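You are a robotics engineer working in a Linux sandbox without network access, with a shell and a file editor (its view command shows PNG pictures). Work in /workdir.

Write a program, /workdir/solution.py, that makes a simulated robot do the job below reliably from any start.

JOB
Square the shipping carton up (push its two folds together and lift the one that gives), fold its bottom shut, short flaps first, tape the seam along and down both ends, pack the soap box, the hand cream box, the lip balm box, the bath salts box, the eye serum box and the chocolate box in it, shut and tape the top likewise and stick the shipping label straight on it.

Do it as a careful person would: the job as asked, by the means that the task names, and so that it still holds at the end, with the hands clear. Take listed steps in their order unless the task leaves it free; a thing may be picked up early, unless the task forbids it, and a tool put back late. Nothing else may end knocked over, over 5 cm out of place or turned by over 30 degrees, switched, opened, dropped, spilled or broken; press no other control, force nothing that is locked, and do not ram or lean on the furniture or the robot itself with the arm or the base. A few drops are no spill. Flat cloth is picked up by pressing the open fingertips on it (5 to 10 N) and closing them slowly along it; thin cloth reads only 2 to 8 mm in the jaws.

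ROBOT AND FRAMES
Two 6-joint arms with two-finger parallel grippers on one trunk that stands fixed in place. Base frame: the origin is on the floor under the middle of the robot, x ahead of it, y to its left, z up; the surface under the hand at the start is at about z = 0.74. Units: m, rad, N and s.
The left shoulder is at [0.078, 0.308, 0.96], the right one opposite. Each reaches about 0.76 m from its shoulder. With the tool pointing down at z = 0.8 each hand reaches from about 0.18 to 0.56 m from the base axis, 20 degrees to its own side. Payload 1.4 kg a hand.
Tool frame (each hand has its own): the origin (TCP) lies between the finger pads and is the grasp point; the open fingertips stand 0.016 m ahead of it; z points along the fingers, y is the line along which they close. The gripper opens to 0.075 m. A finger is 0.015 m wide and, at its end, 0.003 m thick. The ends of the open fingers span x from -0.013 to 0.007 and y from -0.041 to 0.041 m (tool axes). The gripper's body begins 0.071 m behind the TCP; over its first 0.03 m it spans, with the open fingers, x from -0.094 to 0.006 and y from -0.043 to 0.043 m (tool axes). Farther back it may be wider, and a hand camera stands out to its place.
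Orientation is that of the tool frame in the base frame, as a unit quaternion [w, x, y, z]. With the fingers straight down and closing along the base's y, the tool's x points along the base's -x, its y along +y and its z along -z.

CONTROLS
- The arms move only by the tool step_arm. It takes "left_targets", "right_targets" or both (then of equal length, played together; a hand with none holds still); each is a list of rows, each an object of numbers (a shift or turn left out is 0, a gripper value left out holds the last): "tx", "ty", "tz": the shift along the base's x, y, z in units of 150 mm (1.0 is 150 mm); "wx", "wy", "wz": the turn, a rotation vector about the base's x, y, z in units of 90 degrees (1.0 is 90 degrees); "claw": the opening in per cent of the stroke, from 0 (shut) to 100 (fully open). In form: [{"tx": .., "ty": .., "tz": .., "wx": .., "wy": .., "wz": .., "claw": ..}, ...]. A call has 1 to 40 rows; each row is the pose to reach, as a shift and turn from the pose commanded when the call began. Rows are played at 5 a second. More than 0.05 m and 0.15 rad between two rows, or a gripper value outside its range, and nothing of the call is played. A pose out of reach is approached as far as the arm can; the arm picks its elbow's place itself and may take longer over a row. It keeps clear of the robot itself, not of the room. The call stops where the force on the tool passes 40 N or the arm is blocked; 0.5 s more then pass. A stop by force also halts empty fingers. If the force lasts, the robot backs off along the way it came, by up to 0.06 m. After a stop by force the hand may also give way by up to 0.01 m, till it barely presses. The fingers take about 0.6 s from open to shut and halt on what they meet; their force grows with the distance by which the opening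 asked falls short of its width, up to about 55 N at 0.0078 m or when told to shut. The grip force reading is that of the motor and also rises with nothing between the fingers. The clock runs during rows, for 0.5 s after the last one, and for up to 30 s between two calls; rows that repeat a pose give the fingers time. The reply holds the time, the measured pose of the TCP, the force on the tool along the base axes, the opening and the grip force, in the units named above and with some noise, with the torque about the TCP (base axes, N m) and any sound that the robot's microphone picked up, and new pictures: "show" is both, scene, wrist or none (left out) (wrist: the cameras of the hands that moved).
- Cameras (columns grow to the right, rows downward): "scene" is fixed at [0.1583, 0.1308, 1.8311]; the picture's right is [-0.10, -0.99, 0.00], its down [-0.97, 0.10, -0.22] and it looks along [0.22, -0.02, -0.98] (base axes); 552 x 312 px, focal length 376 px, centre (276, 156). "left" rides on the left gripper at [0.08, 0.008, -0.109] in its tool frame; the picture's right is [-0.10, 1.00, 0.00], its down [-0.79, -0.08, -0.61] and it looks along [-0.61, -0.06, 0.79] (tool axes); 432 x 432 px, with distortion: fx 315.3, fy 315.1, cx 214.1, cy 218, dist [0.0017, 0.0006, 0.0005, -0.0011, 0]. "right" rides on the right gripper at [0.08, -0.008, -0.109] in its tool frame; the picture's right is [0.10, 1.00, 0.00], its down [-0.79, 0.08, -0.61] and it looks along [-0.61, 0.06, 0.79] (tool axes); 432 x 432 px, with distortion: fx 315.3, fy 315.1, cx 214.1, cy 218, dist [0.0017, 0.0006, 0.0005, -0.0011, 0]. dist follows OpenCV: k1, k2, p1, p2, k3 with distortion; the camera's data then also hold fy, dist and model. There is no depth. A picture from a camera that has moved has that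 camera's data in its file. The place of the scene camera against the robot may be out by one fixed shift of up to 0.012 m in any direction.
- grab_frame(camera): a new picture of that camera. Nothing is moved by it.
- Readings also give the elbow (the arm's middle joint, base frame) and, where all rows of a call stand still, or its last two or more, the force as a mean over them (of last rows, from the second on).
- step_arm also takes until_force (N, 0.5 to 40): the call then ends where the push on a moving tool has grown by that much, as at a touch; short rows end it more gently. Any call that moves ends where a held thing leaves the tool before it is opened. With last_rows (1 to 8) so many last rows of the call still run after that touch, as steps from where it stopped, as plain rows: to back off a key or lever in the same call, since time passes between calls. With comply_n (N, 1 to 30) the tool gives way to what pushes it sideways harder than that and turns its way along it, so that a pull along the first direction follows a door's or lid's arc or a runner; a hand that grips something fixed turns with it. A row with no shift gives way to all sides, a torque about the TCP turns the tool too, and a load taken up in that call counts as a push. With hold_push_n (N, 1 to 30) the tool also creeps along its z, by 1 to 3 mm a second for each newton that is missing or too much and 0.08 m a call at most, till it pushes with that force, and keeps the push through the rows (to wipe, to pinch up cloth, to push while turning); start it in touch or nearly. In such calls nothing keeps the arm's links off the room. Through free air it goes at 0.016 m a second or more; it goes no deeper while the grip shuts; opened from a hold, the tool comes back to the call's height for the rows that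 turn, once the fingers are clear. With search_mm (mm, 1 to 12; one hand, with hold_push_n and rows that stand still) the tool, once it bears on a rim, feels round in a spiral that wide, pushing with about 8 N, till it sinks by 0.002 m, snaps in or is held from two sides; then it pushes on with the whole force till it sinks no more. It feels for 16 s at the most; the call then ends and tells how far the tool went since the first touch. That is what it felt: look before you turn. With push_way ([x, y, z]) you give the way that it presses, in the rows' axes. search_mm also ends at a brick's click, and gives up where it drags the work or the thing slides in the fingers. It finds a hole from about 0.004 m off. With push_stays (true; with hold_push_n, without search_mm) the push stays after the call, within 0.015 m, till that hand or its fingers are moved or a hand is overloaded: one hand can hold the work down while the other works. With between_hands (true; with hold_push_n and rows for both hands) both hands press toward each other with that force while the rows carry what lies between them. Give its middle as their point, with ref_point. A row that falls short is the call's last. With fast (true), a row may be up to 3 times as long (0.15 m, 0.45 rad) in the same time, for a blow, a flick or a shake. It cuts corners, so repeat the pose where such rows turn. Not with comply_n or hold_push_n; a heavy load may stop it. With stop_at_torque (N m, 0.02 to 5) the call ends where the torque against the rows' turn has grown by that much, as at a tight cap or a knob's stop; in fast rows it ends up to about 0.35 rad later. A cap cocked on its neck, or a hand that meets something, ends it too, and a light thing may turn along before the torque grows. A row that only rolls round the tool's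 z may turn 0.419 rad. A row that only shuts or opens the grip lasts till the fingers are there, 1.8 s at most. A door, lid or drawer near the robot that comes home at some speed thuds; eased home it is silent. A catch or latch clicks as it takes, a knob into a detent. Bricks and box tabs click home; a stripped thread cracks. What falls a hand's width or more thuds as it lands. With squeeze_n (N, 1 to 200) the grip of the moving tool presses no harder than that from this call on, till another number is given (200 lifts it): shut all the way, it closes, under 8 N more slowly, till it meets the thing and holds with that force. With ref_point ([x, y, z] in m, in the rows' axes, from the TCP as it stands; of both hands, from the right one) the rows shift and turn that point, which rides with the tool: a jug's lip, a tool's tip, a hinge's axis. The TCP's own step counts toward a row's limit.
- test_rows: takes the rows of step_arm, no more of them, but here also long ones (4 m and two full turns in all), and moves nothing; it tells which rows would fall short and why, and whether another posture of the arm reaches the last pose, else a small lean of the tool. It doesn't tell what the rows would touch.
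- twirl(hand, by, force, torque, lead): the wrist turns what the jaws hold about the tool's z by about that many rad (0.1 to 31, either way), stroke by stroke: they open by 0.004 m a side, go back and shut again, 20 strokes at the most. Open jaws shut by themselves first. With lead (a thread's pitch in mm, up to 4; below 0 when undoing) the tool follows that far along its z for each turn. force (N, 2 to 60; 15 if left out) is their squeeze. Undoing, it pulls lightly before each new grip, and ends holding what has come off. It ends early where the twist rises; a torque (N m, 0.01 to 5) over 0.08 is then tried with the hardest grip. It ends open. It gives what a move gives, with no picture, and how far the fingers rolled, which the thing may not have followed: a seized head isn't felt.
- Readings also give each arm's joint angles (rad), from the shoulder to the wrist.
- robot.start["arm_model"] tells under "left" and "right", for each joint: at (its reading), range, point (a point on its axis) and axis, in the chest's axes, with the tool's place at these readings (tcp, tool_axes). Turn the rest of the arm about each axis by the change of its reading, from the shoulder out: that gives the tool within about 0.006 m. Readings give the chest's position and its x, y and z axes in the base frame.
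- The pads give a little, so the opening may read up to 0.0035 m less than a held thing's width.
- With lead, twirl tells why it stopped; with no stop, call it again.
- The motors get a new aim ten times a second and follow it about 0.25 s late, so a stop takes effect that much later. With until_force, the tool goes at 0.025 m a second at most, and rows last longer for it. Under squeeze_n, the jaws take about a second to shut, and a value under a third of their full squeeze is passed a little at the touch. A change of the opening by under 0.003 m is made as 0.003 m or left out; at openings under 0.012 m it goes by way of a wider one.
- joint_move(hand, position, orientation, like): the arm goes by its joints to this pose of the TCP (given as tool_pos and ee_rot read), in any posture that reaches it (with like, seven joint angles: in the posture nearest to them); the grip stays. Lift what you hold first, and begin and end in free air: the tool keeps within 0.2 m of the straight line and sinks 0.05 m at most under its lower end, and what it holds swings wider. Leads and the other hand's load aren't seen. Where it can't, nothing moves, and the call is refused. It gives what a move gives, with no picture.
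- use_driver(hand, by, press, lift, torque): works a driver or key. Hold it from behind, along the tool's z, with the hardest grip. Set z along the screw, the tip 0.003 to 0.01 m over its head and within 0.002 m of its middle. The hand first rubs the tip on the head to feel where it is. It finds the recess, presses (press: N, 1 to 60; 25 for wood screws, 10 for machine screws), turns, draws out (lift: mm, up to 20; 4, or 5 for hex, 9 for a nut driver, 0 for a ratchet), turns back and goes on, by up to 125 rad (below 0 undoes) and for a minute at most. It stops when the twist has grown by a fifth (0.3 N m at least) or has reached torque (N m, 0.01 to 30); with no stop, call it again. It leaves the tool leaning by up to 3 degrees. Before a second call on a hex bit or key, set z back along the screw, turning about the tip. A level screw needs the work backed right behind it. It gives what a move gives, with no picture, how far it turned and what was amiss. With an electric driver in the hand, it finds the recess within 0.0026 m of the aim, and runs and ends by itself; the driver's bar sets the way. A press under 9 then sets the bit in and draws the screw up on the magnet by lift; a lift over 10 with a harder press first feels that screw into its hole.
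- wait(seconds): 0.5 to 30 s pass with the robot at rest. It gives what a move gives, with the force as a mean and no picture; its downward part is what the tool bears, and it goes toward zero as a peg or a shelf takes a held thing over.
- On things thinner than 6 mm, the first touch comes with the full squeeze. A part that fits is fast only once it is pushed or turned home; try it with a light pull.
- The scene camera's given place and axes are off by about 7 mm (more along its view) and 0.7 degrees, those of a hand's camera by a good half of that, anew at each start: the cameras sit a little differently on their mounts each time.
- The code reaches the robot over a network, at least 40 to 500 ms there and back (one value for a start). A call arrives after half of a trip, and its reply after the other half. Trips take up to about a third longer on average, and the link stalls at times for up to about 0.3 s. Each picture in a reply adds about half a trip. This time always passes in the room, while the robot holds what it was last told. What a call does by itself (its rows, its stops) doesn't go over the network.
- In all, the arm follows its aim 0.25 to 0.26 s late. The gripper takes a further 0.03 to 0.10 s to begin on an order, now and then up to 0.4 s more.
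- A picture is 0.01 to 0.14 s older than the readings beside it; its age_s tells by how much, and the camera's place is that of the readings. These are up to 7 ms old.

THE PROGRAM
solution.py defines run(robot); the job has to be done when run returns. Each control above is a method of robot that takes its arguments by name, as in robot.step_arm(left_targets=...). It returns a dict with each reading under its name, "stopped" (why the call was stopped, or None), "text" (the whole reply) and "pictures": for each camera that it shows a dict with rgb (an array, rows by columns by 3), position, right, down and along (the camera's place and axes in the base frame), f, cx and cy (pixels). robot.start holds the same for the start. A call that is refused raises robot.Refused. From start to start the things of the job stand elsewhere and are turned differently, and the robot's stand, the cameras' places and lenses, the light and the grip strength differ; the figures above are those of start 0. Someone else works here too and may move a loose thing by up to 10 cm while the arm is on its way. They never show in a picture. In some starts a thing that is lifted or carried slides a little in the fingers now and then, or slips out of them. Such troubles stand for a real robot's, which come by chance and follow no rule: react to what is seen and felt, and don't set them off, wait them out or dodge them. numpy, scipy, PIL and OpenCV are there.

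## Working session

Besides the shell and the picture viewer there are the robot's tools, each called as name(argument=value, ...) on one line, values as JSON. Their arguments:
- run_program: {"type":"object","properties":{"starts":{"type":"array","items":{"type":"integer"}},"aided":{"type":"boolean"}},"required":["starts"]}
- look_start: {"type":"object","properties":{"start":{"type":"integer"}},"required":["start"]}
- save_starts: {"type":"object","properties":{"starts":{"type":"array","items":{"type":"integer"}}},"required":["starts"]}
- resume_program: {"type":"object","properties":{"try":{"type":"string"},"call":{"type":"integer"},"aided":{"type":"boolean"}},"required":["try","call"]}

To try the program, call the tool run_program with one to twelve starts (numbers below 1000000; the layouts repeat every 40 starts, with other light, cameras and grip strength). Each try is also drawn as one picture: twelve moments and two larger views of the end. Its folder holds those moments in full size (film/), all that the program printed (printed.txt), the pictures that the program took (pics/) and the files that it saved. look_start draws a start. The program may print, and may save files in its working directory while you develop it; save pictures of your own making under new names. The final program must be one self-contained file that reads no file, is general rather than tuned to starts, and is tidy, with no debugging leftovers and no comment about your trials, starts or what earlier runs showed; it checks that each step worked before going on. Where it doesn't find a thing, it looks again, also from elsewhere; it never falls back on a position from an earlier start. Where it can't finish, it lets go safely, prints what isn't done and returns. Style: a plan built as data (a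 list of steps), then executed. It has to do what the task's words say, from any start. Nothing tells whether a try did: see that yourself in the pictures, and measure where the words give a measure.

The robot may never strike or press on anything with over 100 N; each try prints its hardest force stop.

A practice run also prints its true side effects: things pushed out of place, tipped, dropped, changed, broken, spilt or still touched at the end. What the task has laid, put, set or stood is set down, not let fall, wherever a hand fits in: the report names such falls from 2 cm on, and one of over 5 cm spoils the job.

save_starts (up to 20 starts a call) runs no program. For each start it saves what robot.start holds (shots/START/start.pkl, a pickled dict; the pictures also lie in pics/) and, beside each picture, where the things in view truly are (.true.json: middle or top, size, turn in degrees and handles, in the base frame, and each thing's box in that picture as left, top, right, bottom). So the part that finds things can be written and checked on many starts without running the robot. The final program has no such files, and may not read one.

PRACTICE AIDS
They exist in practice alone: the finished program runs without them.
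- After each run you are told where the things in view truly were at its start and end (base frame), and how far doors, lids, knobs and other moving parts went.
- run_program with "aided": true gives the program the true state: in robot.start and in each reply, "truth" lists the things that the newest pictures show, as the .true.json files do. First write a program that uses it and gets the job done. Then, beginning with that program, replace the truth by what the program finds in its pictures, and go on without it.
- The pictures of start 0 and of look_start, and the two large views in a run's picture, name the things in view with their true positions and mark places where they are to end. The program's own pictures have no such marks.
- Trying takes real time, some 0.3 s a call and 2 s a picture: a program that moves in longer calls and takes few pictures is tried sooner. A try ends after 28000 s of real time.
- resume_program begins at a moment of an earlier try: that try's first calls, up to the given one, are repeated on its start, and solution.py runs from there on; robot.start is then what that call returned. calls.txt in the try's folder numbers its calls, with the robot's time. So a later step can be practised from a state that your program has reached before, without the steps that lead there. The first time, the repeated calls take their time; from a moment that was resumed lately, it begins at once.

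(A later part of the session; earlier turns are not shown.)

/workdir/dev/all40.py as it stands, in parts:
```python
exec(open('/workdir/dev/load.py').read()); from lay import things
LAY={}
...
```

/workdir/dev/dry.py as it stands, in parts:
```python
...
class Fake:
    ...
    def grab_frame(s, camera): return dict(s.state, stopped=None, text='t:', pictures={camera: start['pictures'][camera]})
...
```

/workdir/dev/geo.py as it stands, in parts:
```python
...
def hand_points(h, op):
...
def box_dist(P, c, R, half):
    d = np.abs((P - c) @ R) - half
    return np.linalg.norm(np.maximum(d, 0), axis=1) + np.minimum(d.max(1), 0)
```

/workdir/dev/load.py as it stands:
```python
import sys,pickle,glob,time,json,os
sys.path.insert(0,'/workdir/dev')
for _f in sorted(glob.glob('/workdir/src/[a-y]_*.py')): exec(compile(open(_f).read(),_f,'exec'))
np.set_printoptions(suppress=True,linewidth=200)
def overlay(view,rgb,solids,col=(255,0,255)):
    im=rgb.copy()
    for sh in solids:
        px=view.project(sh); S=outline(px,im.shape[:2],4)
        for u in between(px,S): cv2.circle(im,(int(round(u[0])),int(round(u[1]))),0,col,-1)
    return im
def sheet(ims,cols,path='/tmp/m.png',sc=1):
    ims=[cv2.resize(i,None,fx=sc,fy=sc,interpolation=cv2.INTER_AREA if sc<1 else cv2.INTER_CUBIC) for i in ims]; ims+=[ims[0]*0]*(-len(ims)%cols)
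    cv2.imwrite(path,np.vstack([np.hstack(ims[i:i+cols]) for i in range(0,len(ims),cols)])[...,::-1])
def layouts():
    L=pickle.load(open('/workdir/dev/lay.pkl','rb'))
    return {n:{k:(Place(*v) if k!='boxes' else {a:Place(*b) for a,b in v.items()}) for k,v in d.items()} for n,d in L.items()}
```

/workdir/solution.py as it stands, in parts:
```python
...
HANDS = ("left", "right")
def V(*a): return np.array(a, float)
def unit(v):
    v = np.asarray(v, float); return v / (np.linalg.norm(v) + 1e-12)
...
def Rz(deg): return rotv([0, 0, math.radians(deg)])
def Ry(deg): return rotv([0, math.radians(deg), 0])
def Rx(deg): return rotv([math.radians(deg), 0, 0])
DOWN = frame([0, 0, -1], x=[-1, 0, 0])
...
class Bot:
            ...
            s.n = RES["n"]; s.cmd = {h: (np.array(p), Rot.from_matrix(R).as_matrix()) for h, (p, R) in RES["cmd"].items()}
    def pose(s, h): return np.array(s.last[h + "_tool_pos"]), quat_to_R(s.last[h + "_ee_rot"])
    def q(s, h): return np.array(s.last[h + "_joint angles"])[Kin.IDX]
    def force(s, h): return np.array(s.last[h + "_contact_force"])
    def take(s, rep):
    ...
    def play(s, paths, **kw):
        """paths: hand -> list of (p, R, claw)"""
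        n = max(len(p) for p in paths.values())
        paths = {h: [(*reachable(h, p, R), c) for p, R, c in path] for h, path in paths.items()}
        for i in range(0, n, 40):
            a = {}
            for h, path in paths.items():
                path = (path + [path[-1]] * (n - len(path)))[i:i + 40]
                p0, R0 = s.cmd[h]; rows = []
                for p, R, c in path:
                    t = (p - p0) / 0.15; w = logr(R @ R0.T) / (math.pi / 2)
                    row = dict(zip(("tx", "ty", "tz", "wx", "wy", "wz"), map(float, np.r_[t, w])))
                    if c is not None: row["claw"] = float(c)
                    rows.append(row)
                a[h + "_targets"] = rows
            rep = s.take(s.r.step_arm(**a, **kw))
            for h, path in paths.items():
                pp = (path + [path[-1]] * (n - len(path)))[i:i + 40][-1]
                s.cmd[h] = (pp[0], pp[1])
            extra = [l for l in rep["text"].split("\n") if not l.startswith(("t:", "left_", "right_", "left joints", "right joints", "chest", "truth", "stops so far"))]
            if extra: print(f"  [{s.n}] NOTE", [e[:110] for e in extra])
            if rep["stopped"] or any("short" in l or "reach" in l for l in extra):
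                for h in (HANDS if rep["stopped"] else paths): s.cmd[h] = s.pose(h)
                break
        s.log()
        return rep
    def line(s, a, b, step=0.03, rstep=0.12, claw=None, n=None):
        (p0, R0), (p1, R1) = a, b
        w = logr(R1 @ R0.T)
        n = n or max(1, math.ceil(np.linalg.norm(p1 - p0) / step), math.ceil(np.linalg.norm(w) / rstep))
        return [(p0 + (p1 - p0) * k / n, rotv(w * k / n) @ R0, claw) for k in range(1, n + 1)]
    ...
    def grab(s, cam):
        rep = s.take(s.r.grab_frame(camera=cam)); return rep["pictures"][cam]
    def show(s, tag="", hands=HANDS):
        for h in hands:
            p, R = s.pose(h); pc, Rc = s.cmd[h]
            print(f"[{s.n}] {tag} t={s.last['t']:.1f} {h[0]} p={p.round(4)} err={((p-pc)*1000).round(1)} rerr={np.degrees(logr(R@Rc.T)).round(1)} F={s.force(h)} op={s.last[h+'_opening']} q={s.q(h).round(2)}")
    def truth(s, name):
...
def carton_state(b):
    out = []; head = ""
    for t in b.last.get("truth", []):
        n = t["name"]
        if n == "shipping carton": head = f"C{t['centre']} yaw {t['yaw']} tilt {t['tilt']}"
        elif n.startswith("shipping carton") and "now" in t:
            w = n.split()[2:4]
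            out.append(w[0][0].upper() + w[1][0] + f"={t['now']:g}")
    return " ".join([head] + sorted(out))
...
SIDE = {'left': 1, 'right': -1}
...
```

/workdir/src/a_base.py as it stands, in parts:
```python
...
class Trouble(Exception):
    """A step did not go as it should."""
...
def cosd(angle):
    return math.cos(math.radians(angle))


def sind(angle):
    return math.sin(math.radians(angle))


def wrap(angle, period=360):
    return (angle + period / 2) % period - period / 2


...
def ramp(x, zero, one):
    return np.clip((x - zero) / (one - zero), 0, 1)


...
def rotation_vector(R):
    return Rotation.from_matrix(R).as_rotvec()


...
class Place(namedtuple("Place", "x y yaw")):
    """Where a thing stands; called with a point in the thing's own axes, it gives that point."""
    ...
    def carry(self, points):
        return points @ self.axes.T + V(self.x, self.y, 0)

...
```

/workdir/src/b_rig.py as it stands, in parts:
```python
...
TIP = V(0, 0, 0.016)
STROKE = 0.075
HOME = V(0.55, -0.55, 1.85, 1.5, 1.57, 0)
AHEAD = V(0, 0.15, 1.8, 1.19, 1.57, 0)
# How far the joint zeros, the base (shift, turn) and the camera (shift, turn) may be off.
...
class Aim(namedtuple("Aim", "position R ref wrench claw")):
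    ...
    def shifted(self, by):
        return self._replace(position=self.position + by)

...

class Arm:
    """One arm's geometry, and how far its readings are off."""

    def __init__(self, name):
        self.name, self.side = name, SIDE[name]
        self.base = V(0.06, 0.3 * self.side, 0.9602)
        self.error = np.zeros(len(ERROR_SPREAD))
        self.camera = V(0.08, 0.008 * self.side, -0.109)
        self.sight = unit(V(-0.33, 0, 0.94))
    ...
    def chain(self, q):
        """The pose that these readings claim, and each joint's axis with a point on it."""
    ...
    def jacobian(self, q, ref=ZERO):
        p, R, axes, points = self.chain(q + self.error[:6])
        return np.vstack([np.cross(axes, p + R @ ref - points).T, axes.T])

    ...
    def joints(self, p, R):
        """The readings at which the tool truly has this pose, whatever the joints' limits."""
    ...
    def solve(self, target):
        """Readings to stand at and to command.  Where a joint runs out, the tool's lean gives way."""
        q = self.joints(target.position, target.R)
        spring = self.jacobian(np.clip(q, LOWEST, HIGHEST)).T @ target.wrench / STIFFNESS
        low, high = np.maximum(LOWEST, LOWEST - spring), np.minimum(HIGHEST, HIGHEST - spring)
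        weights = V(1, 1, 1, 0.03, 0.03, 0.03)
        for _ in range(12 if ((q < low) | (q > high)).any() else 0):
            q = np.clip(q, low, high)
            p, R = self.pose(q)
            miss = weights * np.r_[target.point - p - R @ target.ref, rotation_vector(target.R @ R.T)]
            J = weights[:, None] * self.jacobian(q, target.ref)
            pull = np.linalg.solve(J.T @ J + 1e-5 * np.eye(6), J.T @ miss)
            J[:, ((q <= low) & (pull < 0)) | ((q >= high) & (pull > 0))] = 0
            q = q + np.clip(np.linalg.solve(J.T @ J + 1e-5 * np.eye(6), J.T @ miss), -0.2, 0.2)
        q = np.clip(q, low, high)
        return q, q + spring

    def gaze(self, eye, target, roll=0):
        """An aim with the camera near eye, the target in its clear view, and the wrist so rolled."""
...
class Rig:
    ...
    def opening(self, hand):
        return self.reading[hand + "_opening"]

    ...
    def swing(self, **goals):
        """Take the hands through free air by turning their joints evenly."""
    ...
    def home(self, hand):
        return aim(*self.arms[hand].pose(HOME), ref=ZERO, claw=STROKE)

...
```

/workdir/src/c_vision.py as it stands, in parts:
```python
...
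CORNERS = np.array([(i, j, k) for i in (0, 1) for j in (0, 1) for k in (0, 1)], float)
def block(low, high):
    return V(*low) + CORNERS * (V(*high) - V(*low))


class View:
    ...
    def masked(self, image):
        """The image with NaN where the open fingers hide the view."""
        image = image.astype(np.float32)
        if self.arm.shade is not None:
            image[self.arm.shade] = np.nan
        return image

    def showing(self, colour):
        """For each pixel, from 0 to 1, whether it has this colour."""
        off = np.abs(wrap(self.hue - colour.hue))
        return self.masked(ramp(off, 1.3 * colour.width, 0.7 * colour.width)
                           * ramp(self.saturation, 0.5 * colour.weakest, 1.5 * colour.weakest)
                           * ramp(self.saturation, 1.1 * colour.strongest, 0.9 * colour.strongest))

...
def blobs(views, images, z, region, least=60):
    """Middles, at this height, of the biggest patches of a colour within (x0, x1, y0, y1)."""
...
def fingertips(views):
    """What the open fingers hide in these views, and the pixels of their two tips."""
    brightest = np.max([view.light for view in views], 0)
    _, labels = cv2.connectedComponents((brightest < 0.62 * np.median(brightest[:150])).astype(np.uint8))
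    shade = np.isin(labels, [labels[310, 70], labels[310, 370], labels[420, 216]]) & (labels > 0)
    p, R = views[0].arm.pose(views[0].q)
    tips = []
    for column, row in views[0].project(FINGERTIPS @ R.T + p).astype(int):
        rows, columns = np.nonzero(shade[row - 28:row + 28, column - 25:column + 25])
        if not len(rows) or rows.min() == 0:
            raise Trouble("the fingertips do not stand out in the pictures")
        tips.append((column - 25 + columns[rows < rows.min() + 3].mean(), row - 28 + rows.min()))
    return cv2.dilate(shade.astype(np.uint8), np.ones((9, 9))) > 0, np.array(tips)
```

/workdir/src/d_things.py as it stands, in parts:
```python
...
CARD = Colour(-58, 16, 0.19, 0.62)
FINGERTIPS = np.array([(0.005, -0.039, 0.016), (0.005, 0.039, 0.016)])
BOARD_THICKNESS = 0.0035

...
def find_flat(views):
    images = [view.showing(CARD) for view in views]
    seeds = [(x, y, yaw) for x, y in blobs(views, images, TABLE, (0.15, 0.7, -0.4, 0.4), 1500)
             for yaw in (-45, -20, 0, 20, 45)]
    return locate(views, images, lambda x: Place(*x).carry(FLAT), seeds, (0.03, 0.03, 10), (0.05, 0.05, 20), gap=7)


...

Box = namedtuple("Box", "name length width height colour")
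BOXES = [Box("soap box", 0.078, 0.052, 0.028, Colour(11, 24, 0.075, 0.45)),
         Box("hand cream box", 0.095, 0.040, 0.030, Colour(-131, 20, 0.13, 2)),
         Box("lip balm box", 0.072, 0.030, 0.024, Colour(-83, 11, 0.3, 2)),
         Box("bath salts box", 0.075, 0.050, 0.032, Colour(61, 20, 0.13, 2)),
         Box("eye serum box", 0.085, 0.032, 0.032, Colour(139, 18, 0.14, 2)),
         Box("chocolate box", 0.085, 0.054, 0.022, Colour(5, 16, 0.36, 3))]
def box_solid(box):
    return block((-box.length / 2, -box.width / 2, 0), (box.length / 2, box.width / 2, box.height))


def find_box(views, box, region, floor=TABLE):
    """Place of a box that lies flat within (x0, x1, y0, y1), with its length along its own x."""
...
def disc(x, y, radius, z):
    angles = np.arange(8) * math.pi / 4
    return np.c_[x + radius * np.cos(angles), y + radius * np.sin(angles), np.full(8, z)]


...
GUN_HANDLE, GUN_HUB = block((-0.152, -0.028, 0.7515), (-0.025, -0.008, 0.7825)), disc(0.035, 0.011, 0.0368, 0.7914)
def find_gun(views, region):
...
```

```bash
cd /workdir/src; python3 - <<'EOF'
s=open('d_things.py').read()
s=s.replace('''Box = namedtuple("Box"''','''# The standing carton in its own axes: y runs along the seam, the far side is at +x.
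HALF_LENGTH, HALF_WIDTH = 0.11, 0.075
HINGE_BOTTOM_UP, HINGE_TOP_UP = 0.912, 0.840
Carton = namedtuple("Carton", "place skew flaps")


def carton_solids(x, hinge):
    """Walls and upper flaps for x: place, skew, and how far the left, right, far and near flaps lean in."""
    along, across = V(0, 1, 0), Rz(x[3]) @ V(1, 0, 0)
    sides = ((HALF_LENGTH * along, across, HALF_WIDTH, 0.071), (-HALF_LENGTH * along, -across, HALF_WIDTH, 0.071),
             (HALF_WIDTH * across, -along, HALF_LENGTH, 0.075), (-HALF_WIDTH * across, along, HALF_LENGTH, 0.075))
    u, v, w = CORNERS.T[:, :, None]
    solids = []
    for (middle, way, half, length), lean in zip(sides, x[4:]):
        out, middle = V(-way[1], way[0], 0), middle + hinge * UP
        solids.append(middle + (2 * u - 1) * (half + 0.002) * way + v * CARD_THICKNESS * out + w * (TABLE - hinge) * UP)
        rise, face = cosd(lean) * UP - sind(lean) * out, cosd(lean) * out + sind(lean) * UP
        solids.append(middle + (2 * u - 1) * (half - 0.0028) * way + v * CARD_THICKNESS * face + w * length * rise)
    return Place(*x[:3]).carry(np.array(solids))


def find_carton(views, hinge, expected, far=False):
    """The standing carton, looked for near where and how it is expected, or else far around."""
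    images = [view.showing(CARD) for view in views]
    mean = V(*expected.place, expected.skew, *expected.flaps)
    shifts, turns = ((-0.1, -0.05, 0, 0.05, 0.1), (-60, -30, 0, 30, 60, 90)) if far else ((0,), (0,))
    seeds = [mean + V(x, y, yaw, 0, 0, 0, 0, 0) for x in shifts for y in shifts for yaw in turns]
    return locate(views, images, lambda x: carton_solids(x, hinge), seeds, (0.015, 0.015, 8, 0, 0, 0, 0, 0),
                  (0.02, 0.02, 15, 5, 12, 12, 12, 12))


Box = namedtuple("Box"''').replace("BOARD_THICKNESS","CARD_THICKNESS")
s+='''GUN_ROLL = np.vstack([disc(0.035, 0.011, 0.059, z) for z in (TABLE, 0.792)])
LABEL_LEVEL = 0.815
LABEL = block((-0.057, -0.038, 0), (0.057, 0.038, 0.0001))


def whiteness(view, level):
    """Plain and nearly as bright as the brightest of the points at this level."""
    plain = view.saturation < 0.14
    top = np.percentile(view.light[plain], level)
    return view.masked(ramp(view.light, 0.74 * top, 0.9 * top) * plain)


def find_label(views, region, z=LABEL_LEVEL):
    images = []
    for view in views:
        rows, columns = np.indices(view.light.shape)
        white = whiteness(view, 99)
        images.append(view.masked(cv2.morphologyEx(np.nan_to_num(white), cv2.MORPH_CLOSE, np.ones((9, 9)))))
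    seeds = [(x, y, yaw) for x, y in blobs(views, images, z, region, 500) for yaw in range(-60, 61, 15)]
    solid = LABEL[None] + z * UP
    return locate(views, images, lambda x: Place(*x).carry(solid), seeds, (0.01, 0.01, 6), (0.02, 0.02, 20))


'''
s=s.replace("        rows, columns = np.indices(view.light.shape)\n","")
open('d_things.py','w').write(s)
EOF
cat > e_job.py <<'EOF'
# ---------------------------------------------------------------- looking over the bench

# Camera places and wrist rolls that together tell an arm's errors apart; y is for the left arm.
CALIBRATION_VIEWS = [((0.30, 0.28, 1.08), 35), ((0.46, 0.35, 1.10), 100), ((0.45, 0.35, 1.03), -100),
                     ((0.24, 0.43, 1.08), -100), ((0.20, 0.21, 1.21), -100)]
BOX_REGION, GUN_REGION = (0.15, 0.78, 0.05, 0.66), (0.15, 0.7, -0.6, 0.0)


class Job:
    """The robot, and what is known of the things."""

    def __init__(self, robot):
        self.rig = Rig(robot)
        self.flat = self.carton = self.label = self.gun = self.gun_home = self.spot = None
        self.hinge = HINGE_BOTTOM_UP
        self.boxes = {}


def look(rig, **gazes):
    """A picture from each hand, given its camera's place, what to look at, and the wrist's roll."""
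    rig.swing(**{hand: rig.arms[hand].gaze(*gaze) for hand, gaze in gazes.items()})
    return [rig.view(hand) for hand in gazes]


def mirrored(hand, point):
    return V(point[0], SIDE[hand] * point[1], point[2])


def found(fit, count, share=0.6):
    return fit.count >= count and fit.share >= share


def look_for_flat(job):
    rig = job.rig
    rig.swing(**{hand: rig.home(hand) for hand in HANDS})
    views = [rig.view(hand) for hand in HANDS]
    for y in (0.1, -0.15, None):
        fit = find_flat(views)
        if found(fit, 40, 0.25):
            job.flat = Place(fit.x[0], fit.x[1], wrap(fit.x[2], 180))
            return views
        if y is not None:
            views = look(rig, **{hand: (mirrored(hand, (0.28, 0.25, 1.15)), V(0.42, y, TABLE)) for hand in HANDS})
    raise Trouble("the flat carton is not to be seen")


def calibrate(job):
    views = look_for_flat(job)
    for stations in zip(CALIBRATION_VIEWS, CALIBRATION_VIEWS[::-1]):
        views += look(job.rig, **{hand: (mirrored(hand, eye), job.flat(z=TABLE), roll)
                                  for hand, (eye, roll) in zip(HANDS, stations)})
    fit = fit_arms(views, job.flat)
    if not found(fit, 500, 0.85):
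        raise Trouble("the views of the flat carton do not agree")
    job.flat = Place(*fit.x[:3])


def take_stock(job):
    """Find the boxes, the tape gun and the label, and choose where to work."""
    middle, left, right = job.flat(0.02, 0, TABLE), [], []
    for back, aside, ahead in ((0.2, 0, -0.07), (0.17, -0.1, 0.08), (0.25, 0.08, 0), (0.1, 0, 0.12), (0.2, -0.05, -0.15)):
        targets = {"left": middle + V(ahead, 0.33, 0), "right": middle + V(ahead / 2 - 0.02, -0.37, 0.03)}
        views = look(job.rig, **{hand: (target + V(ahead / -2 - back, SIDE[hand] * aside, 0.36), target)
                                 for hand, target in targets.items()})
        left.append(views[0])
        right.append(views[1])
        if len(left) < 2:
            continue
        boxes = {box.name: find_box(left, box, BOX_REGION) for box in BOXES}
        gun, label = find_gun(right, GUN_REGION), find_label(right, GUN_REGION)
        if all(found(fit, 30) for fit in (*boxes.values(), gun, label)):
            break
    else:
        raise Trouble("not all the things are to be seen")
    job.boxes = {name: Place(*fit.x) for name, fit in boxes.items()}
    job.gun = job.gun_home = Place(*gun.x)
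    job.label = Place(*label.x)
    nearest = min(corner[1] for box in BOXES for corner in job.boxes[box.name].carry(box_solid(box)) if corner[0] < 0.53)
    job.spot = Place(0.41, min(max(0.02, job.label.y + 0.38), nearest - 0.16), 15)


def look_at_carton(job, flaps=None, hands=HANDS):
    """Find the standing carton anew; flaps tells how they are expected to lean."""
    expected, views = job.carton._replace(flaps=flaps or job.carton.flaps), []
    for back, aside, height, roll in ((0.13, 0.24, 0.27, -40), (0.21, 0.17, 0.33, -70), (0.05, 0.3, 0.22, -20)):
        target = expected.place(z=job.hinge - 0.03)
        views += look(job.rig, **{hand: (target + mirrored(hand, (-back, aside, height)), target, roll) for hand in hands})
        if len(views) < 2:
            continue
        for far in (False, True):
            fit = find_carton(views, job.hinge, expected, far)
            if found(fit, 120, 0.7):
                job.carton = Carton(Place(*fit.x[:2], wrap(fit.x[2], 180)), fit.x[3], tuple(fit.x[4:]))
                return views
    raise Trouble("the carton does not stand as it should")


EOF
cat > f_fold.py <<'EOF'
# ---------------------------------------------------------------- making up the carton

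FOLD = 0.185
FOLD_GRIP = -0.02


def slant(hand, yaw, pitch, lean, roll=0):
    """Fingers pointing down, but ahead by pitch and towards the other hand by lean."""
    return Rz(yaw) @ Ry(-pitch) @ Rx(-SIDE[hand] * lean) @ Rz(SIDE[hand] * roll) @ DOWN


def both(pose, **extra):
    """A stage in which each hand has the aim pose(hand, side)."""
    return {hand: pose(hand, SIDE[hand]) for hand in HANDS} | extra


def shut(stage):
    return {hand: stage[hand]._replace(claw=0) for hand in HANDS if hand in stage}


def make_room(job):
    """Nudge aside what lies so near a fold that a slanted finger would land on it."""
    flat, stages = job.flat, [{}, {"step": 0.008}, {"step": 0.006}, {}, {"step": 0.03}]
    things = {"left": [job.boxes[box.name].carry(box_solid(box)) for box in BOXES],
              "right": [job.gun.carry(GUN_ROLL), job.gun.carry(GUN_HANDLE)]}
    for hand, room in (("left", 0.054), ("right", 0.04)):
        side, R = SIDE[hand], slant(hand, flat.yaw, 18, -12)
        lane = [flat(FOLD_GRIP + x, side * (FOLD + y)) for x in (-0.018, 0, 0.015, 0.03) for y in np.arange(0, room, 0.004)]
        if min(gap(lane, thing) for thing in things[hand]) < 0:
            for stage, (y, z) in zip(stages, ((-0.008, 0.78), (-0.008, 0.757), (room, 0.755), (0.01, 0.757), (0.01, 0.83))):
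                stage[hand] = aim(flat(FOLD_GRIP, side * (FOLD + y), z), R)
    if stages[0]:
        job.rig.swing(**{hand: target.shifted(0.07 * UP) for hand, target in shut(stages[0]).items()})
        job.rig.move(*stages, step=0.02)


def square_up(job):
    """Push the folds together, lift the one that gives, open the sleeve past square and stand it bottom up."""
    if job.carton:
        look_for_flat(job)
    make_room(job)
    rig, flat = job.rig, job.flat
    goal = job.spot._replace(y=max(job.spot.y, job.gun.y + 0.23))
    start = {"left": slant("left", flat.yaw, 15, 35), "right": slant("right", flat.yaw, 20, 6)}

    def beside(z, **extra):
        return both(lambda hand, side: aim(flat(FOLD_GRIP, side * (FOLD + 0.013), z), start[hand]), **extra)

    rig.swing(**shut(beside(0.85)))
    rig.move(beside(0.76, step=0.025), beside(0.735, step=0.005))
    floor = {hand: rig.point(hand)[2] for hand in HANDS}
    if max(floor.values()) > TABLE + 0.009:
        raise Trouble("a finger did not get down to the table")

    def push(force, lift, down):
        left, right = flat(FOLD_GRIP, FOLD + 0.004, floor["left"] + lift), flat(FOLD_GRIP, -FOLD - 0.009, floor["right"] + 0.001)
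        way = unit(right - left)
        return {"left": aim(left, start["left"], force * way - down * UP), "right": aim(right, start["right"], -force * way - UP)}

    def hold(middle, heading, span, rise, force, slants):
        way = Rz(heading) @ V(0, span, rise)
        return both(lambda hand, side: aim(middle + side * way / 2, slants[hand], -side * force * unit(way)))

    def opened(front, side_wall, force, step):
        """The two lower walls rise by these angles from the corner that stays on the table."""
        share = ramp(front + side_wall, 35, 135)
        left = V(0.2215 * cosd(front) + 0.004, floor["left"] + 0.2215 * sind(front))
        right = V(-0.149 * cosd(side_wall) - 0.007, floor["right"] - 0.004 + 0.149 * sind(side_wall))
        middle = mix(flat(FOLD_GRIP, -0.0025), goal(0.01), share) + UP * (left + right)[1] / 2
        yaw = mix(flat.yaw, 0, share)
        slants = {"left": slant("left", yaw, 15 - 10 * share, 35 + 10 * share),
                  "right": slant("right", yaw, 20 - 15 * share, 6 + 39 * share)}
        return hold(middle, yaw, *(left - right), force, slants) | {"step": step}

    def aloft(z, pitch, roll, heading=0, force=8, span=0.17, step=0.02):
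        slants = {hand: slant(hand, 0.45 * heading, pitch, 45, roll) for hand in HANDS}
        return hold(goal(z=z), heading, span, 0, force, slants) | {"step": step}

    diagonal = 34 + goal.yaw
    rig.move(beside(TABLE + 0.008), push(3, 0, 2), push(21, 0, 2))
    rig.move(push(21, 0.022, 0), step=0.006)
    rig.move(opened(11, 4, 21, 0.008), opened(11, 12, 15, 0.008), opened(10, 25, 11, 0.008))
    rig.move(*(opened(*shape, 0.015) for shape in ((15, 42, 7), (27, 58, 5), (38, 78, 5), (42, 93, 6), (42, 93, 8))))
    job.carton = Carton(goal, 0, (0, 0, 0, 0))
    rig.wait(2)
    rig.move(aloft(0.92, 5, 5), aloft(0.955, 0, 30), aloft(0.955, -8, 55), aloft(0.93, -12, 70), aloft(0.905, -12, 78),
             aloft(0.897, -2, 84, diagonal), aloft(0.878, -2, 84, diagonal, step=0.006))
    rig.move(aloft(0.881, 0, 80, diagonal, 2, 0.19, 0.012), aloft(0.881, 10, 70, diagonal, 0, 0.31, 0.012),
             aloft(0.89, 15, 55, diagonal - 8, 0, 0.37), aloft(1.0, 15, 30, 15, 0, 0.42, 0.035))


def stands_square(job):
    look_at_carton(job)
    return abs(job.carton.skew) < 20


def fold_short_flaps(job):
    """Fold both short flaps in well past level and hold them there, so that they stay about level."""
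    rig, place = job.rig, job.carton.place

    def pressed(angle, force, out=0, up=0, **extra):
        def pose(hand, side):
            rise, face = V(0, -side * sind(angle), cosd(angle)), V(0, side * cosd(angle), sind(angle))
            point = place(*(V(0, side * HALF_LENGTH, job.hinge + up) + 0.052 * rise + (0.008 + out) * face))
            R = slant(hand, place.yaw, 25 - 0.08 * angle, np.interp(angle, (0, 90, 135), (45, 35, 27)))
            return aim(point, R, -force * place.axes @ face)
        return both(pose, **extra)

    rig.swing(**shut(pressed(0, 0, 0.07, 0.03)))
    rig.move(pressed(0, 0, 0.02, step=0.03), pressed(0, 0), *(pressed(angle, 6) for angle in (0, 30, 60, 90, 115, 135)))
    rig.wait(12)
    rig.move(*(pressed(angle, 0) for angle in (110, 80, 50, 20)), pressed(0, 0, 0.05, 0.05), step=0.02)


def short_flaps_down(job):
    look_at_carton(job, (85, 85) + job.carton.flaps[2:])
    return min(job.carton.flaps[:2]) > 60


def fold_long_flaps(job):
    """Crease the near flap and then the far one; each time the other hand keeps the carton from sliding."""
    rig, place, hinge = job.rig, job.carton.place, job.hinge

    def flap(hand, angle, across=0, down=0, out=0, up=0, aside=0):
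        def by_angle(*values):
            return np.interp(angle, (0, 55, 90), values)

        side = SIDE[hand]
        rise, face = V(-side * sind(angle), 0, cosd(angle)), V(side * cosd(angle), 0, sind(angle))
        point = V(side * HALF_WIDTH, side * aside, hinge + up) + by_angle(0.058, 0.054, 0.048) * rise + (0.01 + out) * face
        if hand == "left":
            R = slant(hand, place.yaw, by_angle(18, 10, 10) + 60 * aside, by_angle(52, 48, 40), -25)
        else:
            R = slant(hand, place.yaw, by_angle(50, 45, 35), by_angle(35, 30, 20))
        return aim(place(*point), R, place.axes @ V(-side * across, 0, -down))

    def flaps(far, near, across=0, down_far=0, down_near=0, **where):
        return {"left": flap("left", far, across, down_far, **where), "right": flap("right", near, across, down_near, **where)}

    def wall(across=0, out=0, up=0):
        return aim(place(-HALF_WIDTH - 0.008 - out, 0, hinge + up - 0.02), slant("right", place.yaw, 45, 35, 35),
                   place.axes @ V(across, 0, 0))

    rig.swing(**shut(flaps(0, 0, out=0.02, up=0.05, aside=0.17)))
    rig.move(flaps(0, 0, out=0.025, up=0.012, aside=0.12) | {"step": 0.03}, flaps(0, 0, out=0.025, up=0.012) | {"step": 0.025},
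             flaps(0, 0), flaps(5, 5, 5), flaps(22, 25, 7.5, 2, 3), flaps(22, 55, 5, 2, 7), flaps(18, 88, 1, 1, 8),
             flaps(15, 88, 0, 0, 10))
    rig.wait(5)
    rig.move(flaps(12, 88), flaps(12, 60), flaps(12, 45, out=0.005), {"left": flap("left", 12), "right": wall(0, 0.02, 0.05)},
             {"right": wall(0, 0.015)}, {"right": wall()}, step=0.015)
    rig.move(*({"left": flap("left", angle, across, down), "right": wall(across)}
               for angle, across, down in ((25, 4, 2), (50, 5, 5), (70, 3, 7), (88, 0, 10))))
    rig.wait(5)
    rig.move({"left": flap("left", 88), "right": wall()}, {"left": flap("left", 65), "right": wall(0, 0.015)},
             {"left": flap("left", 45, out=0.01), "right": wall(0, 0.02, 0.03)},
             {"left": flap("left", 45, out=0.02, up=0.04, aside=0.15), "right": wall(0, 0.03, 0.1), "step": 0.03})


def long_flaps_creased(job):
    look_at_carton(job, (85, 85, 50, 50))
    return min(job.carton.flaps[2:]) > 38


EOF
cat >> c_vision.py <<'EOF'
def gap(points, solid):
    """How far the nearest of the points is from a solid, seen from above; below zero inside it."""
    hull = cv2.convexHull(np.float32(solid[:, :2] * 1000))
    return -max(cv2.pointPolygonTest(hull, (1000 * float(p[0]), 1000 * float(p[1])), True) for p in points) / 1000


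EOF
cat > y_plan.py <<'EOF'
# ---------------------------------------------------------------- the plan

Step = namedtuple("Step", "name action check arguments", defaults=(None, ()))
TRIES = 3
PLAN = [
    Step("calibrate the arms", calibrate),
    Step("find the things", take_stock),
    Step("square the carton up", square_up, stands_square),
    Step("fold the short bottom flaps", fold_short_flaps, short_flaps_down),
    Step("fold the long bottom flaps", fold_long_flaps, long_flaps_creased),
]


def back_off(job):
    """Lift the hands straight up, out of whatever they were doing."""
    rig = job.rig
    lifts = {}
    for hand in HANDS:
        p, R = rig.pose(hand)
        lifts[hand] = aim(V(p[0], p[1] + 0.03 * SIDE[hand], max(p[2], job.hinge + 0.11)), R, ref=ZERO)
    rig.move(lifts, step=0.02, may_stop=True)


def attempt(job, step):
    """Do a step until its check holds.  Returns what went wrong last, or None."""
    reason = None
    for _ in range(TRIES):
        try:
            if reason:
                back_off(job)
            step.action(job, *step.arguments)
            if step.check is None or step.check(job, *step.arguments):
                return None
            reason = "its check failed"
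        except (Trouble, job.rig.robot.Refused) as trouble:
            reason = str(trouble)
        print(f"{step.name}: {reason}")
    return reason


def run(robot):
    job = Job(robot)
    for number, step in enumerate(PLAN):
        if attempt(job, step):
            back_off(job)
            print("Not done: " + "; ".join(later.name for later in PLAN[number:]))
            return
    print("Done.")
EOF
cat > z_dev.py <<'EOF'


# ================================================================ dev harness
import pickle as _pk, io as _io, zlib as _zl, base64 as _b64, traceback as _tb
np.set_printoptions(suppress=True, linewidth=200)
def T(*a):
    with open("trace.txt", "a") as f: print(*a, file=f)
class _P(_pk.Pickler):
    def persistent_id(s, o):
        if isinstance(o, type) and globals().get(o.__name__) is o: return o.__name__
        if isinstance(o, Spy): return "SPY"
class _U(_pk.Unpickler):
    def persistent_load(s, n): return globals()[n]
def truth_line(tr, only=None):
    out = []; fl = []
    for t in tr or []:
        n = t["name"]
        if n.startswith("shipping carton") and "now" in t: w = n.split()[2:4]; fl.append(w[0][0].upper() + w[1][0] + f"{t['now']:g}")
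        elif n == "shipping carton": out.append(f"C{t['centre']} y{t['yaw']:g} t{t['tilt']}")
        elif n == "shipping carton inside": out.append(f"in{t['top']}")
        elif only and any(k in n for k in only) and "centre" in t: out.append(f"{n.split()[-1 if 'box' not in n else 0]}{t['centre']} y{t.get('yaw')} t{t.get('tilt')}")
    return " ".join(out + sorted(fl))
class Spy:
    def __init__(s, robot): s.r = robot; s.start = robot.start; s.Refused = robot.Refused; s.n = 0; s.t = robot.start["t"]; s.truth = None
    def __getattr__(s, name):
        def call(**k):
            try: rep = getattr(s.r, name)(**k)
            except s.Refused as e: T("REFUSED", str(e)[:200]); raise
            s.n += 1; s.t = rep["t"]; s.truth = rep.get("truth")
            extra = [l[:140] for l in rep["text"].split("\n") if not l.startswith(("t:", "left_", "right_", "left joints", "right joints", "chest", "truth", "stops so far", "picture"))]
            if name == "grab_frame": T(f"[{s.n}] {k['camera']} t={s.t:.0f}", truth_line(s.truth, DEV.get("show")))
            elif extra: T(f"[{s.n}] NOTE", extra)
            with open("log.pkl", "ab") as f: _pk.dump(dict(n=s.n, call=name, **{a: v for a, v in rep.items() if a != "pictures"}), f)
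            return rep
        return call
_play, _move, _locate, _fit_arms = Rig.play, Rig.move, locate, fit_arms
def play(s, paths, **o):
    r = _play(s, paths, **o); line = f"[{s.robot.n}] t={s.robot.t:.0f}"
    for h, path in paths.items():
        a = path[-1]; p, R = s.pose(h); give = max(np.degrees(np.linalg.norm(rotation_vector(s.arms[h].pose(s.arms[h].solve(t)[0])[1] @ t.R.T))) for t in path)
        line += f" | {h[0]} {(p + R @ a.ref).round(3)} e{((p + R @ a.ref - a.point) * 1000).round(0)} r{np.degrees(np.linalg.norm(rotation_vector(R @ a.R.T))):.0f} F{V(*s.reading[h + '_contact_force']).round(0)} op{s.opening(h) * 1000:.0f}" + (f" GIVE{give:.0f}" if give > 2 else "")
    T(line.replace(". ", " ").replace(".]", "]"), r or "")
    return r
def move(s, *stages, **o):
    if not DEV.get("watching"): return _move(s, *stages, **o)
    k = DEV.get("split", 99)
    for i in range(0, len(stages), k):
        r = _move(s, *stages[i:i + k], **o); s.robot.grab_frame(camera="scene")
        if r: return r
def locate(*a, **k):
    f = _locate(*a, **k); T("    fit", None if f.x is None else f.x.round(3), f"share {f.share:.2f} n {f.count}"); return f
def fit_arms(*a):
    f = _fit_arms(*a); T("    arms", f.x[:3].round(3), f"share {f.share:.2f} n {f.count}", np.degrees(f.x[3:9]).round(1), np.degrees(f.x[21:27]).round(1)); return f
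Rig.play, Rig.move = play, move
_print = print
def print(*a, file=None):
    if file: return _print(*a, file=file)
    _print(*a); T("PRINT", *a)
def run(robot):
    global SPY
    SPY = Spy(robot); first = 0; key = round(robot.start["t"], 2)
    if key in DEV.get("states", {}):
        first, SPY.n, job = _U(_io.BytesIO(_zl.decompress(_b64.b64decode(DEV["states"][key])))).load()
        for k, v in Job(SPY).__dict__.items(): job.__dict__.setdefault(k, v)
    else: job = Job(SPY)
    if "before" in DEV: DEV["before"](job)
    for k in range(first, min(DEV.get("stop", 99), len(PLAN))):
        T(f"==== {k} {PLAN[k].name}"); DEV["watching"] = k in DEV.get("watch", ())
        try: bad = attempt(job, PLAN[k])
        except Exception: print(_tb.format_exc()[-700:]); return
        if bad: print("FAILED", k, PLAN[k].name); break
        job.rig.reading.pop("pictures", None); b = _io.BytesIO(); _P(b).dump((k + 1, SPY.n, job))
        with open(f"state_{k + 1}.txt", "w") as f: f.write(f"{SPY.n} {round(SPY.t, 2)} " + _b64.b64encode(_zl.compress(b.getvalue())).decode())
    else: print("ok", SPY.n, round(SPY.t))
    if "after" in DEV: DEV["after"](job)
EOF
cat > /workdir/dev/build.py <<'EOF'
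"""build.py [final] [stop=N] [watch=a,b] [split=k] [show=box,gun] [tries=n] [from=RUN_START:STEP ...] [extra=file]"""
import sys,glob,py_compile
src=''.join(open(f).read() for f in sorted(glob.glob('/workdir/src/[a-y]_*.py')))
if 'final' not in sys.argv:
    D={'states':{}}; extra=''
    for a in sys.argv[1:]:
        k,v=a.split('=')
        if k=='from':
            run,step=v.split(':'); r,_,st=run.partition('_'); d=glob.glob(f'/workdir/runs/{int(r):03d}_start{st or "*"}')[0]; n,t,b=open(f'{d}/state_{step}.txt').read().split(); D['states'][float(t)]=b; print('resume',d.split('/')[-1],'call',n)
        elif k=='watch': D[k]=[int(x) for x in v.split(',')]
        elif k=='show': D[k]=v.split(',')
        elif k=='extra': extra+=open(v).read()
        elif k=='tries': extra+=f'\nTRIES = {v}\n'
        else: D[k]=int(v)
    src+=f'\nDEV = {D!r}\n'+open('/workdir/src/z_dev.py').read()+extra
open('/workdir/solution.py','w').write(src); py_compile.compile('/workdir/solution.py',doraise=True); print(len(src.split('\n')),'lines')
EOF
cat > /workdir/dev/fake.py <<'EOF'
"""ideal robot for dry runs: reports lean given away and clearances"""
exec(open('/workdir/dev/load.py').read()); import geo
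from scipy.spatial import cKDTree
class Fake:
    class Refused(Exception): pass
    def __init__(s):
        s.start={'t':0,'text':''}; s.t=0
        for h in HANDS: s.set(s.start,h,HOME); s.start[h+'_opening']=0.075
    def set(s,d,h,q):
        p,R=Arm(h).pose(q); x,y,z,w=Rotation.from_matrix(R).as_quat(); d.update({h+'_tool_pos':p,h+'_ee_rot':[w,x,y,z],h+'_joint angles':np.insert(q,2,0),h+'_contact_force':[0,0,0]})
    def wait(s,seconds): s.t+=seconds; return {'text':''}
LOG=[]
def cloud(rig,h,q,op):
    p,R,_,pts=rig.arms[h].chain(q); P,tip=geo.hand_points(h,op); return P@R.T+p,tip
def fplay(s,paths,**o):
    W={}; rec={}
    for h in HANDS:
        op=s.opening(h); W[h]=[]
        if h not in paths: W[h]=[cloud(s,h,s.q(h),op)[0]]*len(next(iter(paths.values()))); continue
        give=miss=jump=0; ql=s.q(h)
        for t in paths[h]:
            q=s.arms[h].solve(t)[0]; p,R=s.arms[h].pose(q); op=op if t.claw is None else max(t.claw,getattr(s,'held',{}).get(h,0)); jump=max(jump,np.abs(q-ql).max()); ql=q
            give=max(give,np.degrees(np.linalg.norm(rotation_vector(R@t.R.T)))); miss=max(miss,np.linalg.norm(p+R@t.ref-t.point)); P,tip=cloud(s,h,q,op); W[h].append(P)
        s.robot.set(s.reading,h,q); s.reading[h+'_opening']=op; s.aims[h]=t._replace(claw=None)
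        ob=[(V(0,0,0.24),np.eye(3),V(2,2,0.5)),(V(0,0,0.5),np.eye(3),V(0.18,0.45,0.39))]+getattr(s,'obst',[])
        D=np.array([np.min([geo.box_dist(w,*b) for b in ob],0) for w in W[h]]); rec[h]=(give,miss*1000,D[:,tip].min()*1000,D[:,~tip].min()*1000,jump)
    hh=min(cKDTree(a).query(c)[0].min() for a,c in list(zip(W['left'],W['right']))[::2]); s.robot.t+=0.2*len(W['left'])+0.7
    LOG.append((rec,hh*1000,len(W['left'])))
Rig.play=fplay
def report(full=False):
    if full:
        for rec,hh,n in LOG: print(f'  {n:3d} rows',' '.join(f"{h[0]}: give {r[0]:2.0f} miss {r[1]:2.0f} tip {r[2]:3.0f} body {r[3]:3.0f} dq {r[4]:.2f} |" for h,r in rec.items()),f'hands {hh:.0f}')
    s=' '.join(f"{h[0]} give {max([r[h][0] for r,_,_ in LOG if h in r]+[0]):2.0f} miss {max([r[h][1] for r,_,_ in LOG if h in r]+[0]):2.0f} body {min([r[h][3] for r,_,_ in LOG if h in r]+[999]):3.0f} |" for h in HANDS)+f" hands {min(x[1] for x in LOG):.0f}"; LOG.clear(); return s
def fake_job(n):
    d=layouts()[n]; job=Job(Fake()); job.flat,job.gun,job.gun_home,job.label,job.boxes=d['flat'],d['gun'],d['gun'],d['label'],d['boxes']
    nearest=min(c[1] for b in BOXES for c in job.boxes[b.name].carry(box_solid(b)) if c[0]<0.53); job.spot=Place(0.41,min(max(0.02,job.label.y+0.38),nearest-0.16),15); return job
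def solid_ob(place,z0,z1,hx,hy): return (place(z=(z0+z1)/2),place.axes,V(hx,hy,(z1-z0)/2))
EOF
cat > /tmp/t.py <<'EOF'
exec(open('/workdir/dev/fake.py').read())
def park(job):
    t=job.carton.place(z=job.hinge-0.03); job.rig.swing(**{h:job.rig.arms[h].gaze(t+mirrored(h,(-0.13,0.24,0.27)),t,-40) for h in HANDS})
for n in (13,6,38,24,20,15,8,14):
    job=fake_job(n); square_up(job); a=report(n==13); job.rig.obst=[solid_ob(job.carton.place,0.74,0.987,0.079,0.114)]; park(job); b=report(n==13)
    job.rig.obst=[solid_ob(job.carton.place,0.74,0.912,0.079,0.114)]; fold_short_flaps(job); park(job); c=report(n==13); fold_long_flaps(job); park(job); d=report(n==13)
    print(n,V(*job.carton.place).round(2),'\n  erect',a,'\n  look ',b,'\n  short',c,'\n  long ',d)
EOF
python3 /tmp/t.py
```

```text
   13 rows l: give  0 miss  0 tip 107 body 122 dq 0.09 | r: give  0 miss  0 tip 107 body 129 dq 0.08 | hands 257
    9 rows l: give  0 miss  0 tip  -8 body   7 dq 0.07 | r: give  0 miss  0 tip  -8 body  14 dq 0.08 | hands 371
    9 rows l: give  0 miss  0 tip  -8 body   7 dq 0.03 | r: give  0 miss  0 tip  -7 body  15 dq 0.02 | hands 358
    4 rows l: give  0 miss  0 tip  -3 body  13 dq 0.02 | r: give  0 miss  0 tip  -7 body  15 dq 0.00 | hands 355
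   11 rows l: give  0 miss  0 tip  20 body  36 dq 0.02 | r: give  0 miss  0 tip  -5 body  17 dq 0.02 | hands 345
   15 rows l: give  0 miss  0 tip  36 body  52 dq 0.03 | r: give  0 miss  0 tip  64 body  85 dq 0.06 | hands 164
   26 rows l: give 12 miss  1 tip 132 body 108 dq 0.26 | r: give  0 miss  0 tip 132 body 131 dq 0.31 | hands 147
   17 rows l: give 10 miss  0 tip  94 body  44 dq 0.21 | r: give 21 miss  8 tip 133 body 116 dq 0.29 | hands 169
   12 rows l: give  0 miss  0 tip  56 body  80 dq 0.09 | r: give  0 miss  0 tip  43 body  64 dq 0.08 | hands 124
   11 rows l: give  0 miss  0 tip 107 body 130 dq 0.08 | r: give  0 miss  0 tip  98 body 120 dq 0.07 | hands 125
   19 rows l: give  0 miss  0 tip -34 body -16 dq 0.14 | r: give  0 miss  0 tip -34 body -16 dq 0.15 | hands 111
   13 rows l: give  0 miss  0 tip -24 body  -7 dq 0.07 | r: give  0 miss  0 tip -24 body  -7 dq 0.09 | hands 114
   11 rows l: give  0 miss  0 tip 111 body 133 dq 0.09 | r: give  0 miss  0 tip 103 body 125 dq 0.07 | hands 117
    9 rows l: give  0 miss  0 tip 115 body 136 dq 0.08 | r: give  0 miss  0 tip 117 body 129 dq 0.08 | hands 136
   22 rows l: give  0 miss  0 tip  51 body  61 dq 0.08 | r: give  0 miss  0 tip   7 body  23 dq 0.11 | hands 47
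   19 rows l: give  0 miss  0 tip  52 body  63 dq 0.01 | r: give  0 miss  0 tip  -6 body  -1 dq 0.10 | hands 49
    9 rows l: give  0 miss  0 tip   7 body  22 dq 0.03 | r: give  0 miss  0 tip  -6 body  -1 dq 0.00 | hands 92
   14 rows l: give  0 miss  0 tip   7 body  22 dq 0.08 | r: give  0 miss  0 tip  -6 body  -1 dq 0.06 | hands 92
   18 rows l: give  0 miss  0 tip  98 body 121 dq 0.03 | r: give  0 miss  0 tip  63 body  80 dq 0.09 | hands 115
13 [ 0.41  0.02 15.  ] 
  erect l give 12 miss  1 body   7 | r give 21 miss  8 body  14 | hands 147 
  look  l give  0 miss  0 body  80 | r give  0 miss  0 body  64 | hands 124 
  short l give  0 miss  0 body -16 | r give  0 miss  0 body -16 | hands 111 
  long  l give  0 miss  0 body  22 | r give  0 miss  0 body  -1 | hands 47
6 [ 0.41  0.02 15.  ] 
  erect l give 12 miss  1 body   7 | r give 21 miss  8 body  14 | hands 147 
  look  l give  0 miss  0 body  80 | r give  0 miss  0 body  64 | hands 124 
  short l give  0 miss  0 body -16 | r give  0 miss  0 body -16 | hands 111 
  long  l give  0 miss  0 body  22 | r give  0 miss  0 body  -1 | hands 47
38 [ 0.41  0.06 15.  ] 
  erect l give  4 miss  0 body   7 | r give  3 miss  0 body  14 | hands 147 
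  look  l give  0 miss  0 body  88 | r give  0 miss  0 body  55 | hands 132 
  short l give  0 miss  0 body -16 | r give  0 miss  0 body -16 | hands 111 
  long  l give  0 miss  0 body  22 | r give  0 miss  0 body  -1 | hands 47
24 [ 0.41  0.03 15.  ] 
  erect l give 11 miss  1 body   7 | r give 23 miss  9 body -50 | hands 147 
  look  l give  0 miss  0 body  81 | r give  0 miss  0 body  63 | hands 127 
  short l give  0 miss  0 body -16 | r give  0 miss  0 body -16 | hands 111 
  long  l give  0 miss  0 body  22 | r give  0 miss  0 body  -1 | hands 47
20 [ 0.41  0.02 15.  ] 
  erect l give 12 miss  1 body -70 | r give 21 miss  8 body  14 | hands 147 
  look  l give  0 miss  0 body  80 | r give  0 miss  0 body  64 | hands 124 
  short l give  0 miss  0 body -16 | r give  0 miss  0 body -16 | hands 111 
  long  l give  0 miss  0 body  22 | r give  0 miss  0 body  -1 | hands 47
15 [ 0.41 -0.01 15.  ] 
  erect l give 17 miss  1 body   7 | r give 12 miss  5 body  14 | hands 148 
  look  l give  0 miss  0 body  76 | r give  0 miss  0 body  71 | hands 121 
  short l give  0 miss  0 body -16 | r give  0 miss  0 body -16 | hands 111 
  long  l give  0 miss  0 body  22 | r give  0 miss  0 body  -1 | hands 47
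8 [ 0.41  0.12 15.  ] 
  erect l give  0 miss  0 body   7 | r give  4 miss  0 body  14 | hands 147 
  look  l give  0 miss  0 body  88 | r give  0 miss  0 body  45 | hands 131 
  short l give  0 miss  0 body -16 | r give  0 miss  0 body -16 | hands 111 
  long  l give  0 miss  0 body  22 | r give  0 miss  0 body  -1 | hands 47
14 [ 0.41  0.06 15.  ] 
  erect l give  4 miss  0 body   7 | r give  3 miss  0 body -50 | hands 147 
  look  l give  0 miss  0 body  88 | r give  0 miss  0 body  55 | hands 132 
  short l give  0 miss  0 body -16 | r give  0 miss  0 body -16 | hands 111 
  long  l give  0 miss  0 body  22 | r give  0 miss  0 body  -1 | hands 47
```

```bash
cd /workdir/src; python3 - <<'EOF'
s=open('b_rig.py').read()
s=s.replace('''        """Readings to stand at and to command.  Where a joint runs out, the tool's lean gives way."""
''','''        """Readings to stand at and to command.  Where a joint or the room runs out, the tool's lean gives way."""
        target = clear_of_shelf(target)
''')
s=s.replace('''class Arm:''','''def clear_of_shelf(target):
    """The same aim, pitched back as far as the camera needs to miss the shelf that carries the arms."""
    point, R = target.point, target.R
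    for _ in range(40):
        corners = point + (CAMERA_EDGE - target.ref) @ R.T
        if not ((corners[:, 0] < 0.19) & (corners[:, 2] < 0.905)).any():
            break
        R = Ry(1) @ R
    return target._replace(position=point - R @ target.ref, R=R)


class Arm:''')
s=s.replace("STROKE = 0.075\n","STROKE = 0.075\nCAMERA_EDGE = np.array([(0.1, y, z) for y in (-0.02, 0.02) for z in (-0.1, -0.135)])\n")
open('b_rig.py','w').write(s)
s=open('f_fold.py').read()
s=s.replace("FOLD_GRIP = -0.02\n","")
s=s.replace("def make_room(job):","def make_room(job, grip):").replace("FOLD_GRIP","grip")
s=s.replace('''    make_room(job)
    rig, flat = job.rig, job.flat
    goal = job.spot._replace(y=max(job.spot.y, job.gun.y + 0.23))
''','''    rig, flat = job.rig, job.flat
    grip = np.clip(0.3 - min(flat(0, FOLD)[0], flat(0, -FOLD)[0]), -0.02, 0.02)
    goal = Place(0.43, max(job.spot.y, job.gun.y + 0.23), 0)
    make_room(job, grip)
''')
s=s.replace("return hold(goal(z=z), heading","return hold(goal(z=z - grip - 0.02), heading").replace("    diagonal = 34 + goal.yaw\n","").replace("diagonal - 8","26").replace("diagonal","34")
open('f_fold.py','w').write(s)
EOF
cd ..; sed -i 's/for n in (13,6,38,24,20,15,8,14)/for n in (6,38,24,20,15,8,14)/; s/print(n,V.*/print(n,V(*job.carton.place).round(2),"erect",a)/' /tmp/t.py; python3 /tmp/t.py; python3 dev/build.py show=box,gun,label tries=1
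```

```text
6 [0.43 0.02 0.  ] erect l give  2 miss  0 body   7 | r give  2 miss  0 body  14 | hands 153
38 [0.43 0.06 0.  ] erect l give  0 miss  0 body   7 | r give  1 miss  0 body  14 | hands 153
24 [0.43 0.03 0.  ] erect l give 22 miss 24 body   5 | r give 18 miss  0 body  10 | hands 153
20 [0.43 0.02 0.  ] erect l give 24 miss  0 body   8 | r give  0 miss  0 body  14 | hands 153
15 [ 0.43 -0.01  0.  ] erect l give  6 miss  0 body   7 | r give  0 miss  0 body  14 | hands 153
8 [0.43 0.12 0.  ] erect l give  0 miss  0 body   7 | r give  0 miss  0 body  14 | hands 153
14 [0.43 0.06 0.  ] erect l give  3 miss  0 body   7 | r give 18 miss  0 body  10 | hands 153
1154 lines
```

```bash
cd /workdir; cat > /tmp/t2.py <<'EOF'
exec(open('/workdir/dev/fake.py').read())
for n in range(40):
    if n==10: continue
    job=fake_job(n); square_up(job); w=[(i,h,round(r[h][0]),round(r[h][1])) for i,(r,_,_) in enumerate(LOG) for h in r if r[h][1]>3]; a=report()
    if w: print(n,a,w)
a=Arm('left'); f=layouts()[24]['flat']; t=aim(f(0.016,0.19,0.744),slant('left',f.yaw,15,35)); print(a.joints(t.position,t.R),a.solve(t)[0], t.point)
EOF
python3 /tmp/t2.py
```

```text
4 l give 15 miss  7 body   7 | r give 10 miss  0 body   9 | hands 153 [(2, 'left', 15, 7), (3, 'left', 13, 5), (4, 'left', 7, 3)]
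18 l give 27 miss 11 body   7 | r give  0 miss  0 body  14 | hands 153 [(5, 'left', 27, 11), (6, 'left', 24, 10)]
24 l give 22 miss 24 body   5 | r give 18 miss  0 body  10 | hands 153 [(1, 'left', 15, 5), (2, 'left', 11, 7), (3, 'left', 19, 17), (4, 'left', 22, 24)]
37 l give 12 miss  5 body   7 | r give 25 miss  0 body  10 | hands 153 [(0, 'left', 7, 3), (1, 'left', 12, 5)]
[ 0.02947343  1.54767126  0.24        1.55166067  0.93899555 -0.76408946] [ 0.02829282  1.41473014  0.5         1.37936226  0.9390161  -0.74233074] [0.5209869  0.20321404 0.744     ]
```

```bash
cd /workdir; python3 - <<'EOF'
s=open('src/b_rig.py').read()
old=s[s.index("        weights = V(1, 1, 1, 0.03"):s.index("        return q, q + spring")]
new='''        if ((q < low) | (q > high)).any():
            weights = V(1, 1, 1, 0.025, 0.025, 0.025)

            def misses(at):
                p, R = self.pose(at)
                return weights * np.r_[p + R @ target.ref - target.point, rotation_vector(R @ target.R.T)]

            q = least_squares(misses, np.clip(q, low + 0.001, high - 0.001), bounds=(low, high), ftol=1e-5, max_nfev=30,
                              jac=lambda at: weights[:, None] * self.jacobian(at, target.ref)).x
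'''
open('src/b_rig.py','w').write(s.replace(old,new))
EOF
time python3 /tmp/t2.py; python3 dev/build.py show=box,gun,label tries=1
```

```text
[ 0.02947343  1.54767126  0.24        1.55166067  0.93899555 -0.76408946] [ 0.02828056  1.41470822  0.5         1.37921163  0.93901737 -0.74225452] [0.5209869  0.20321404 0.744     ]
1153 lines
real	0m13.524s
user	0m13.057s
sys	0m0.079s
```

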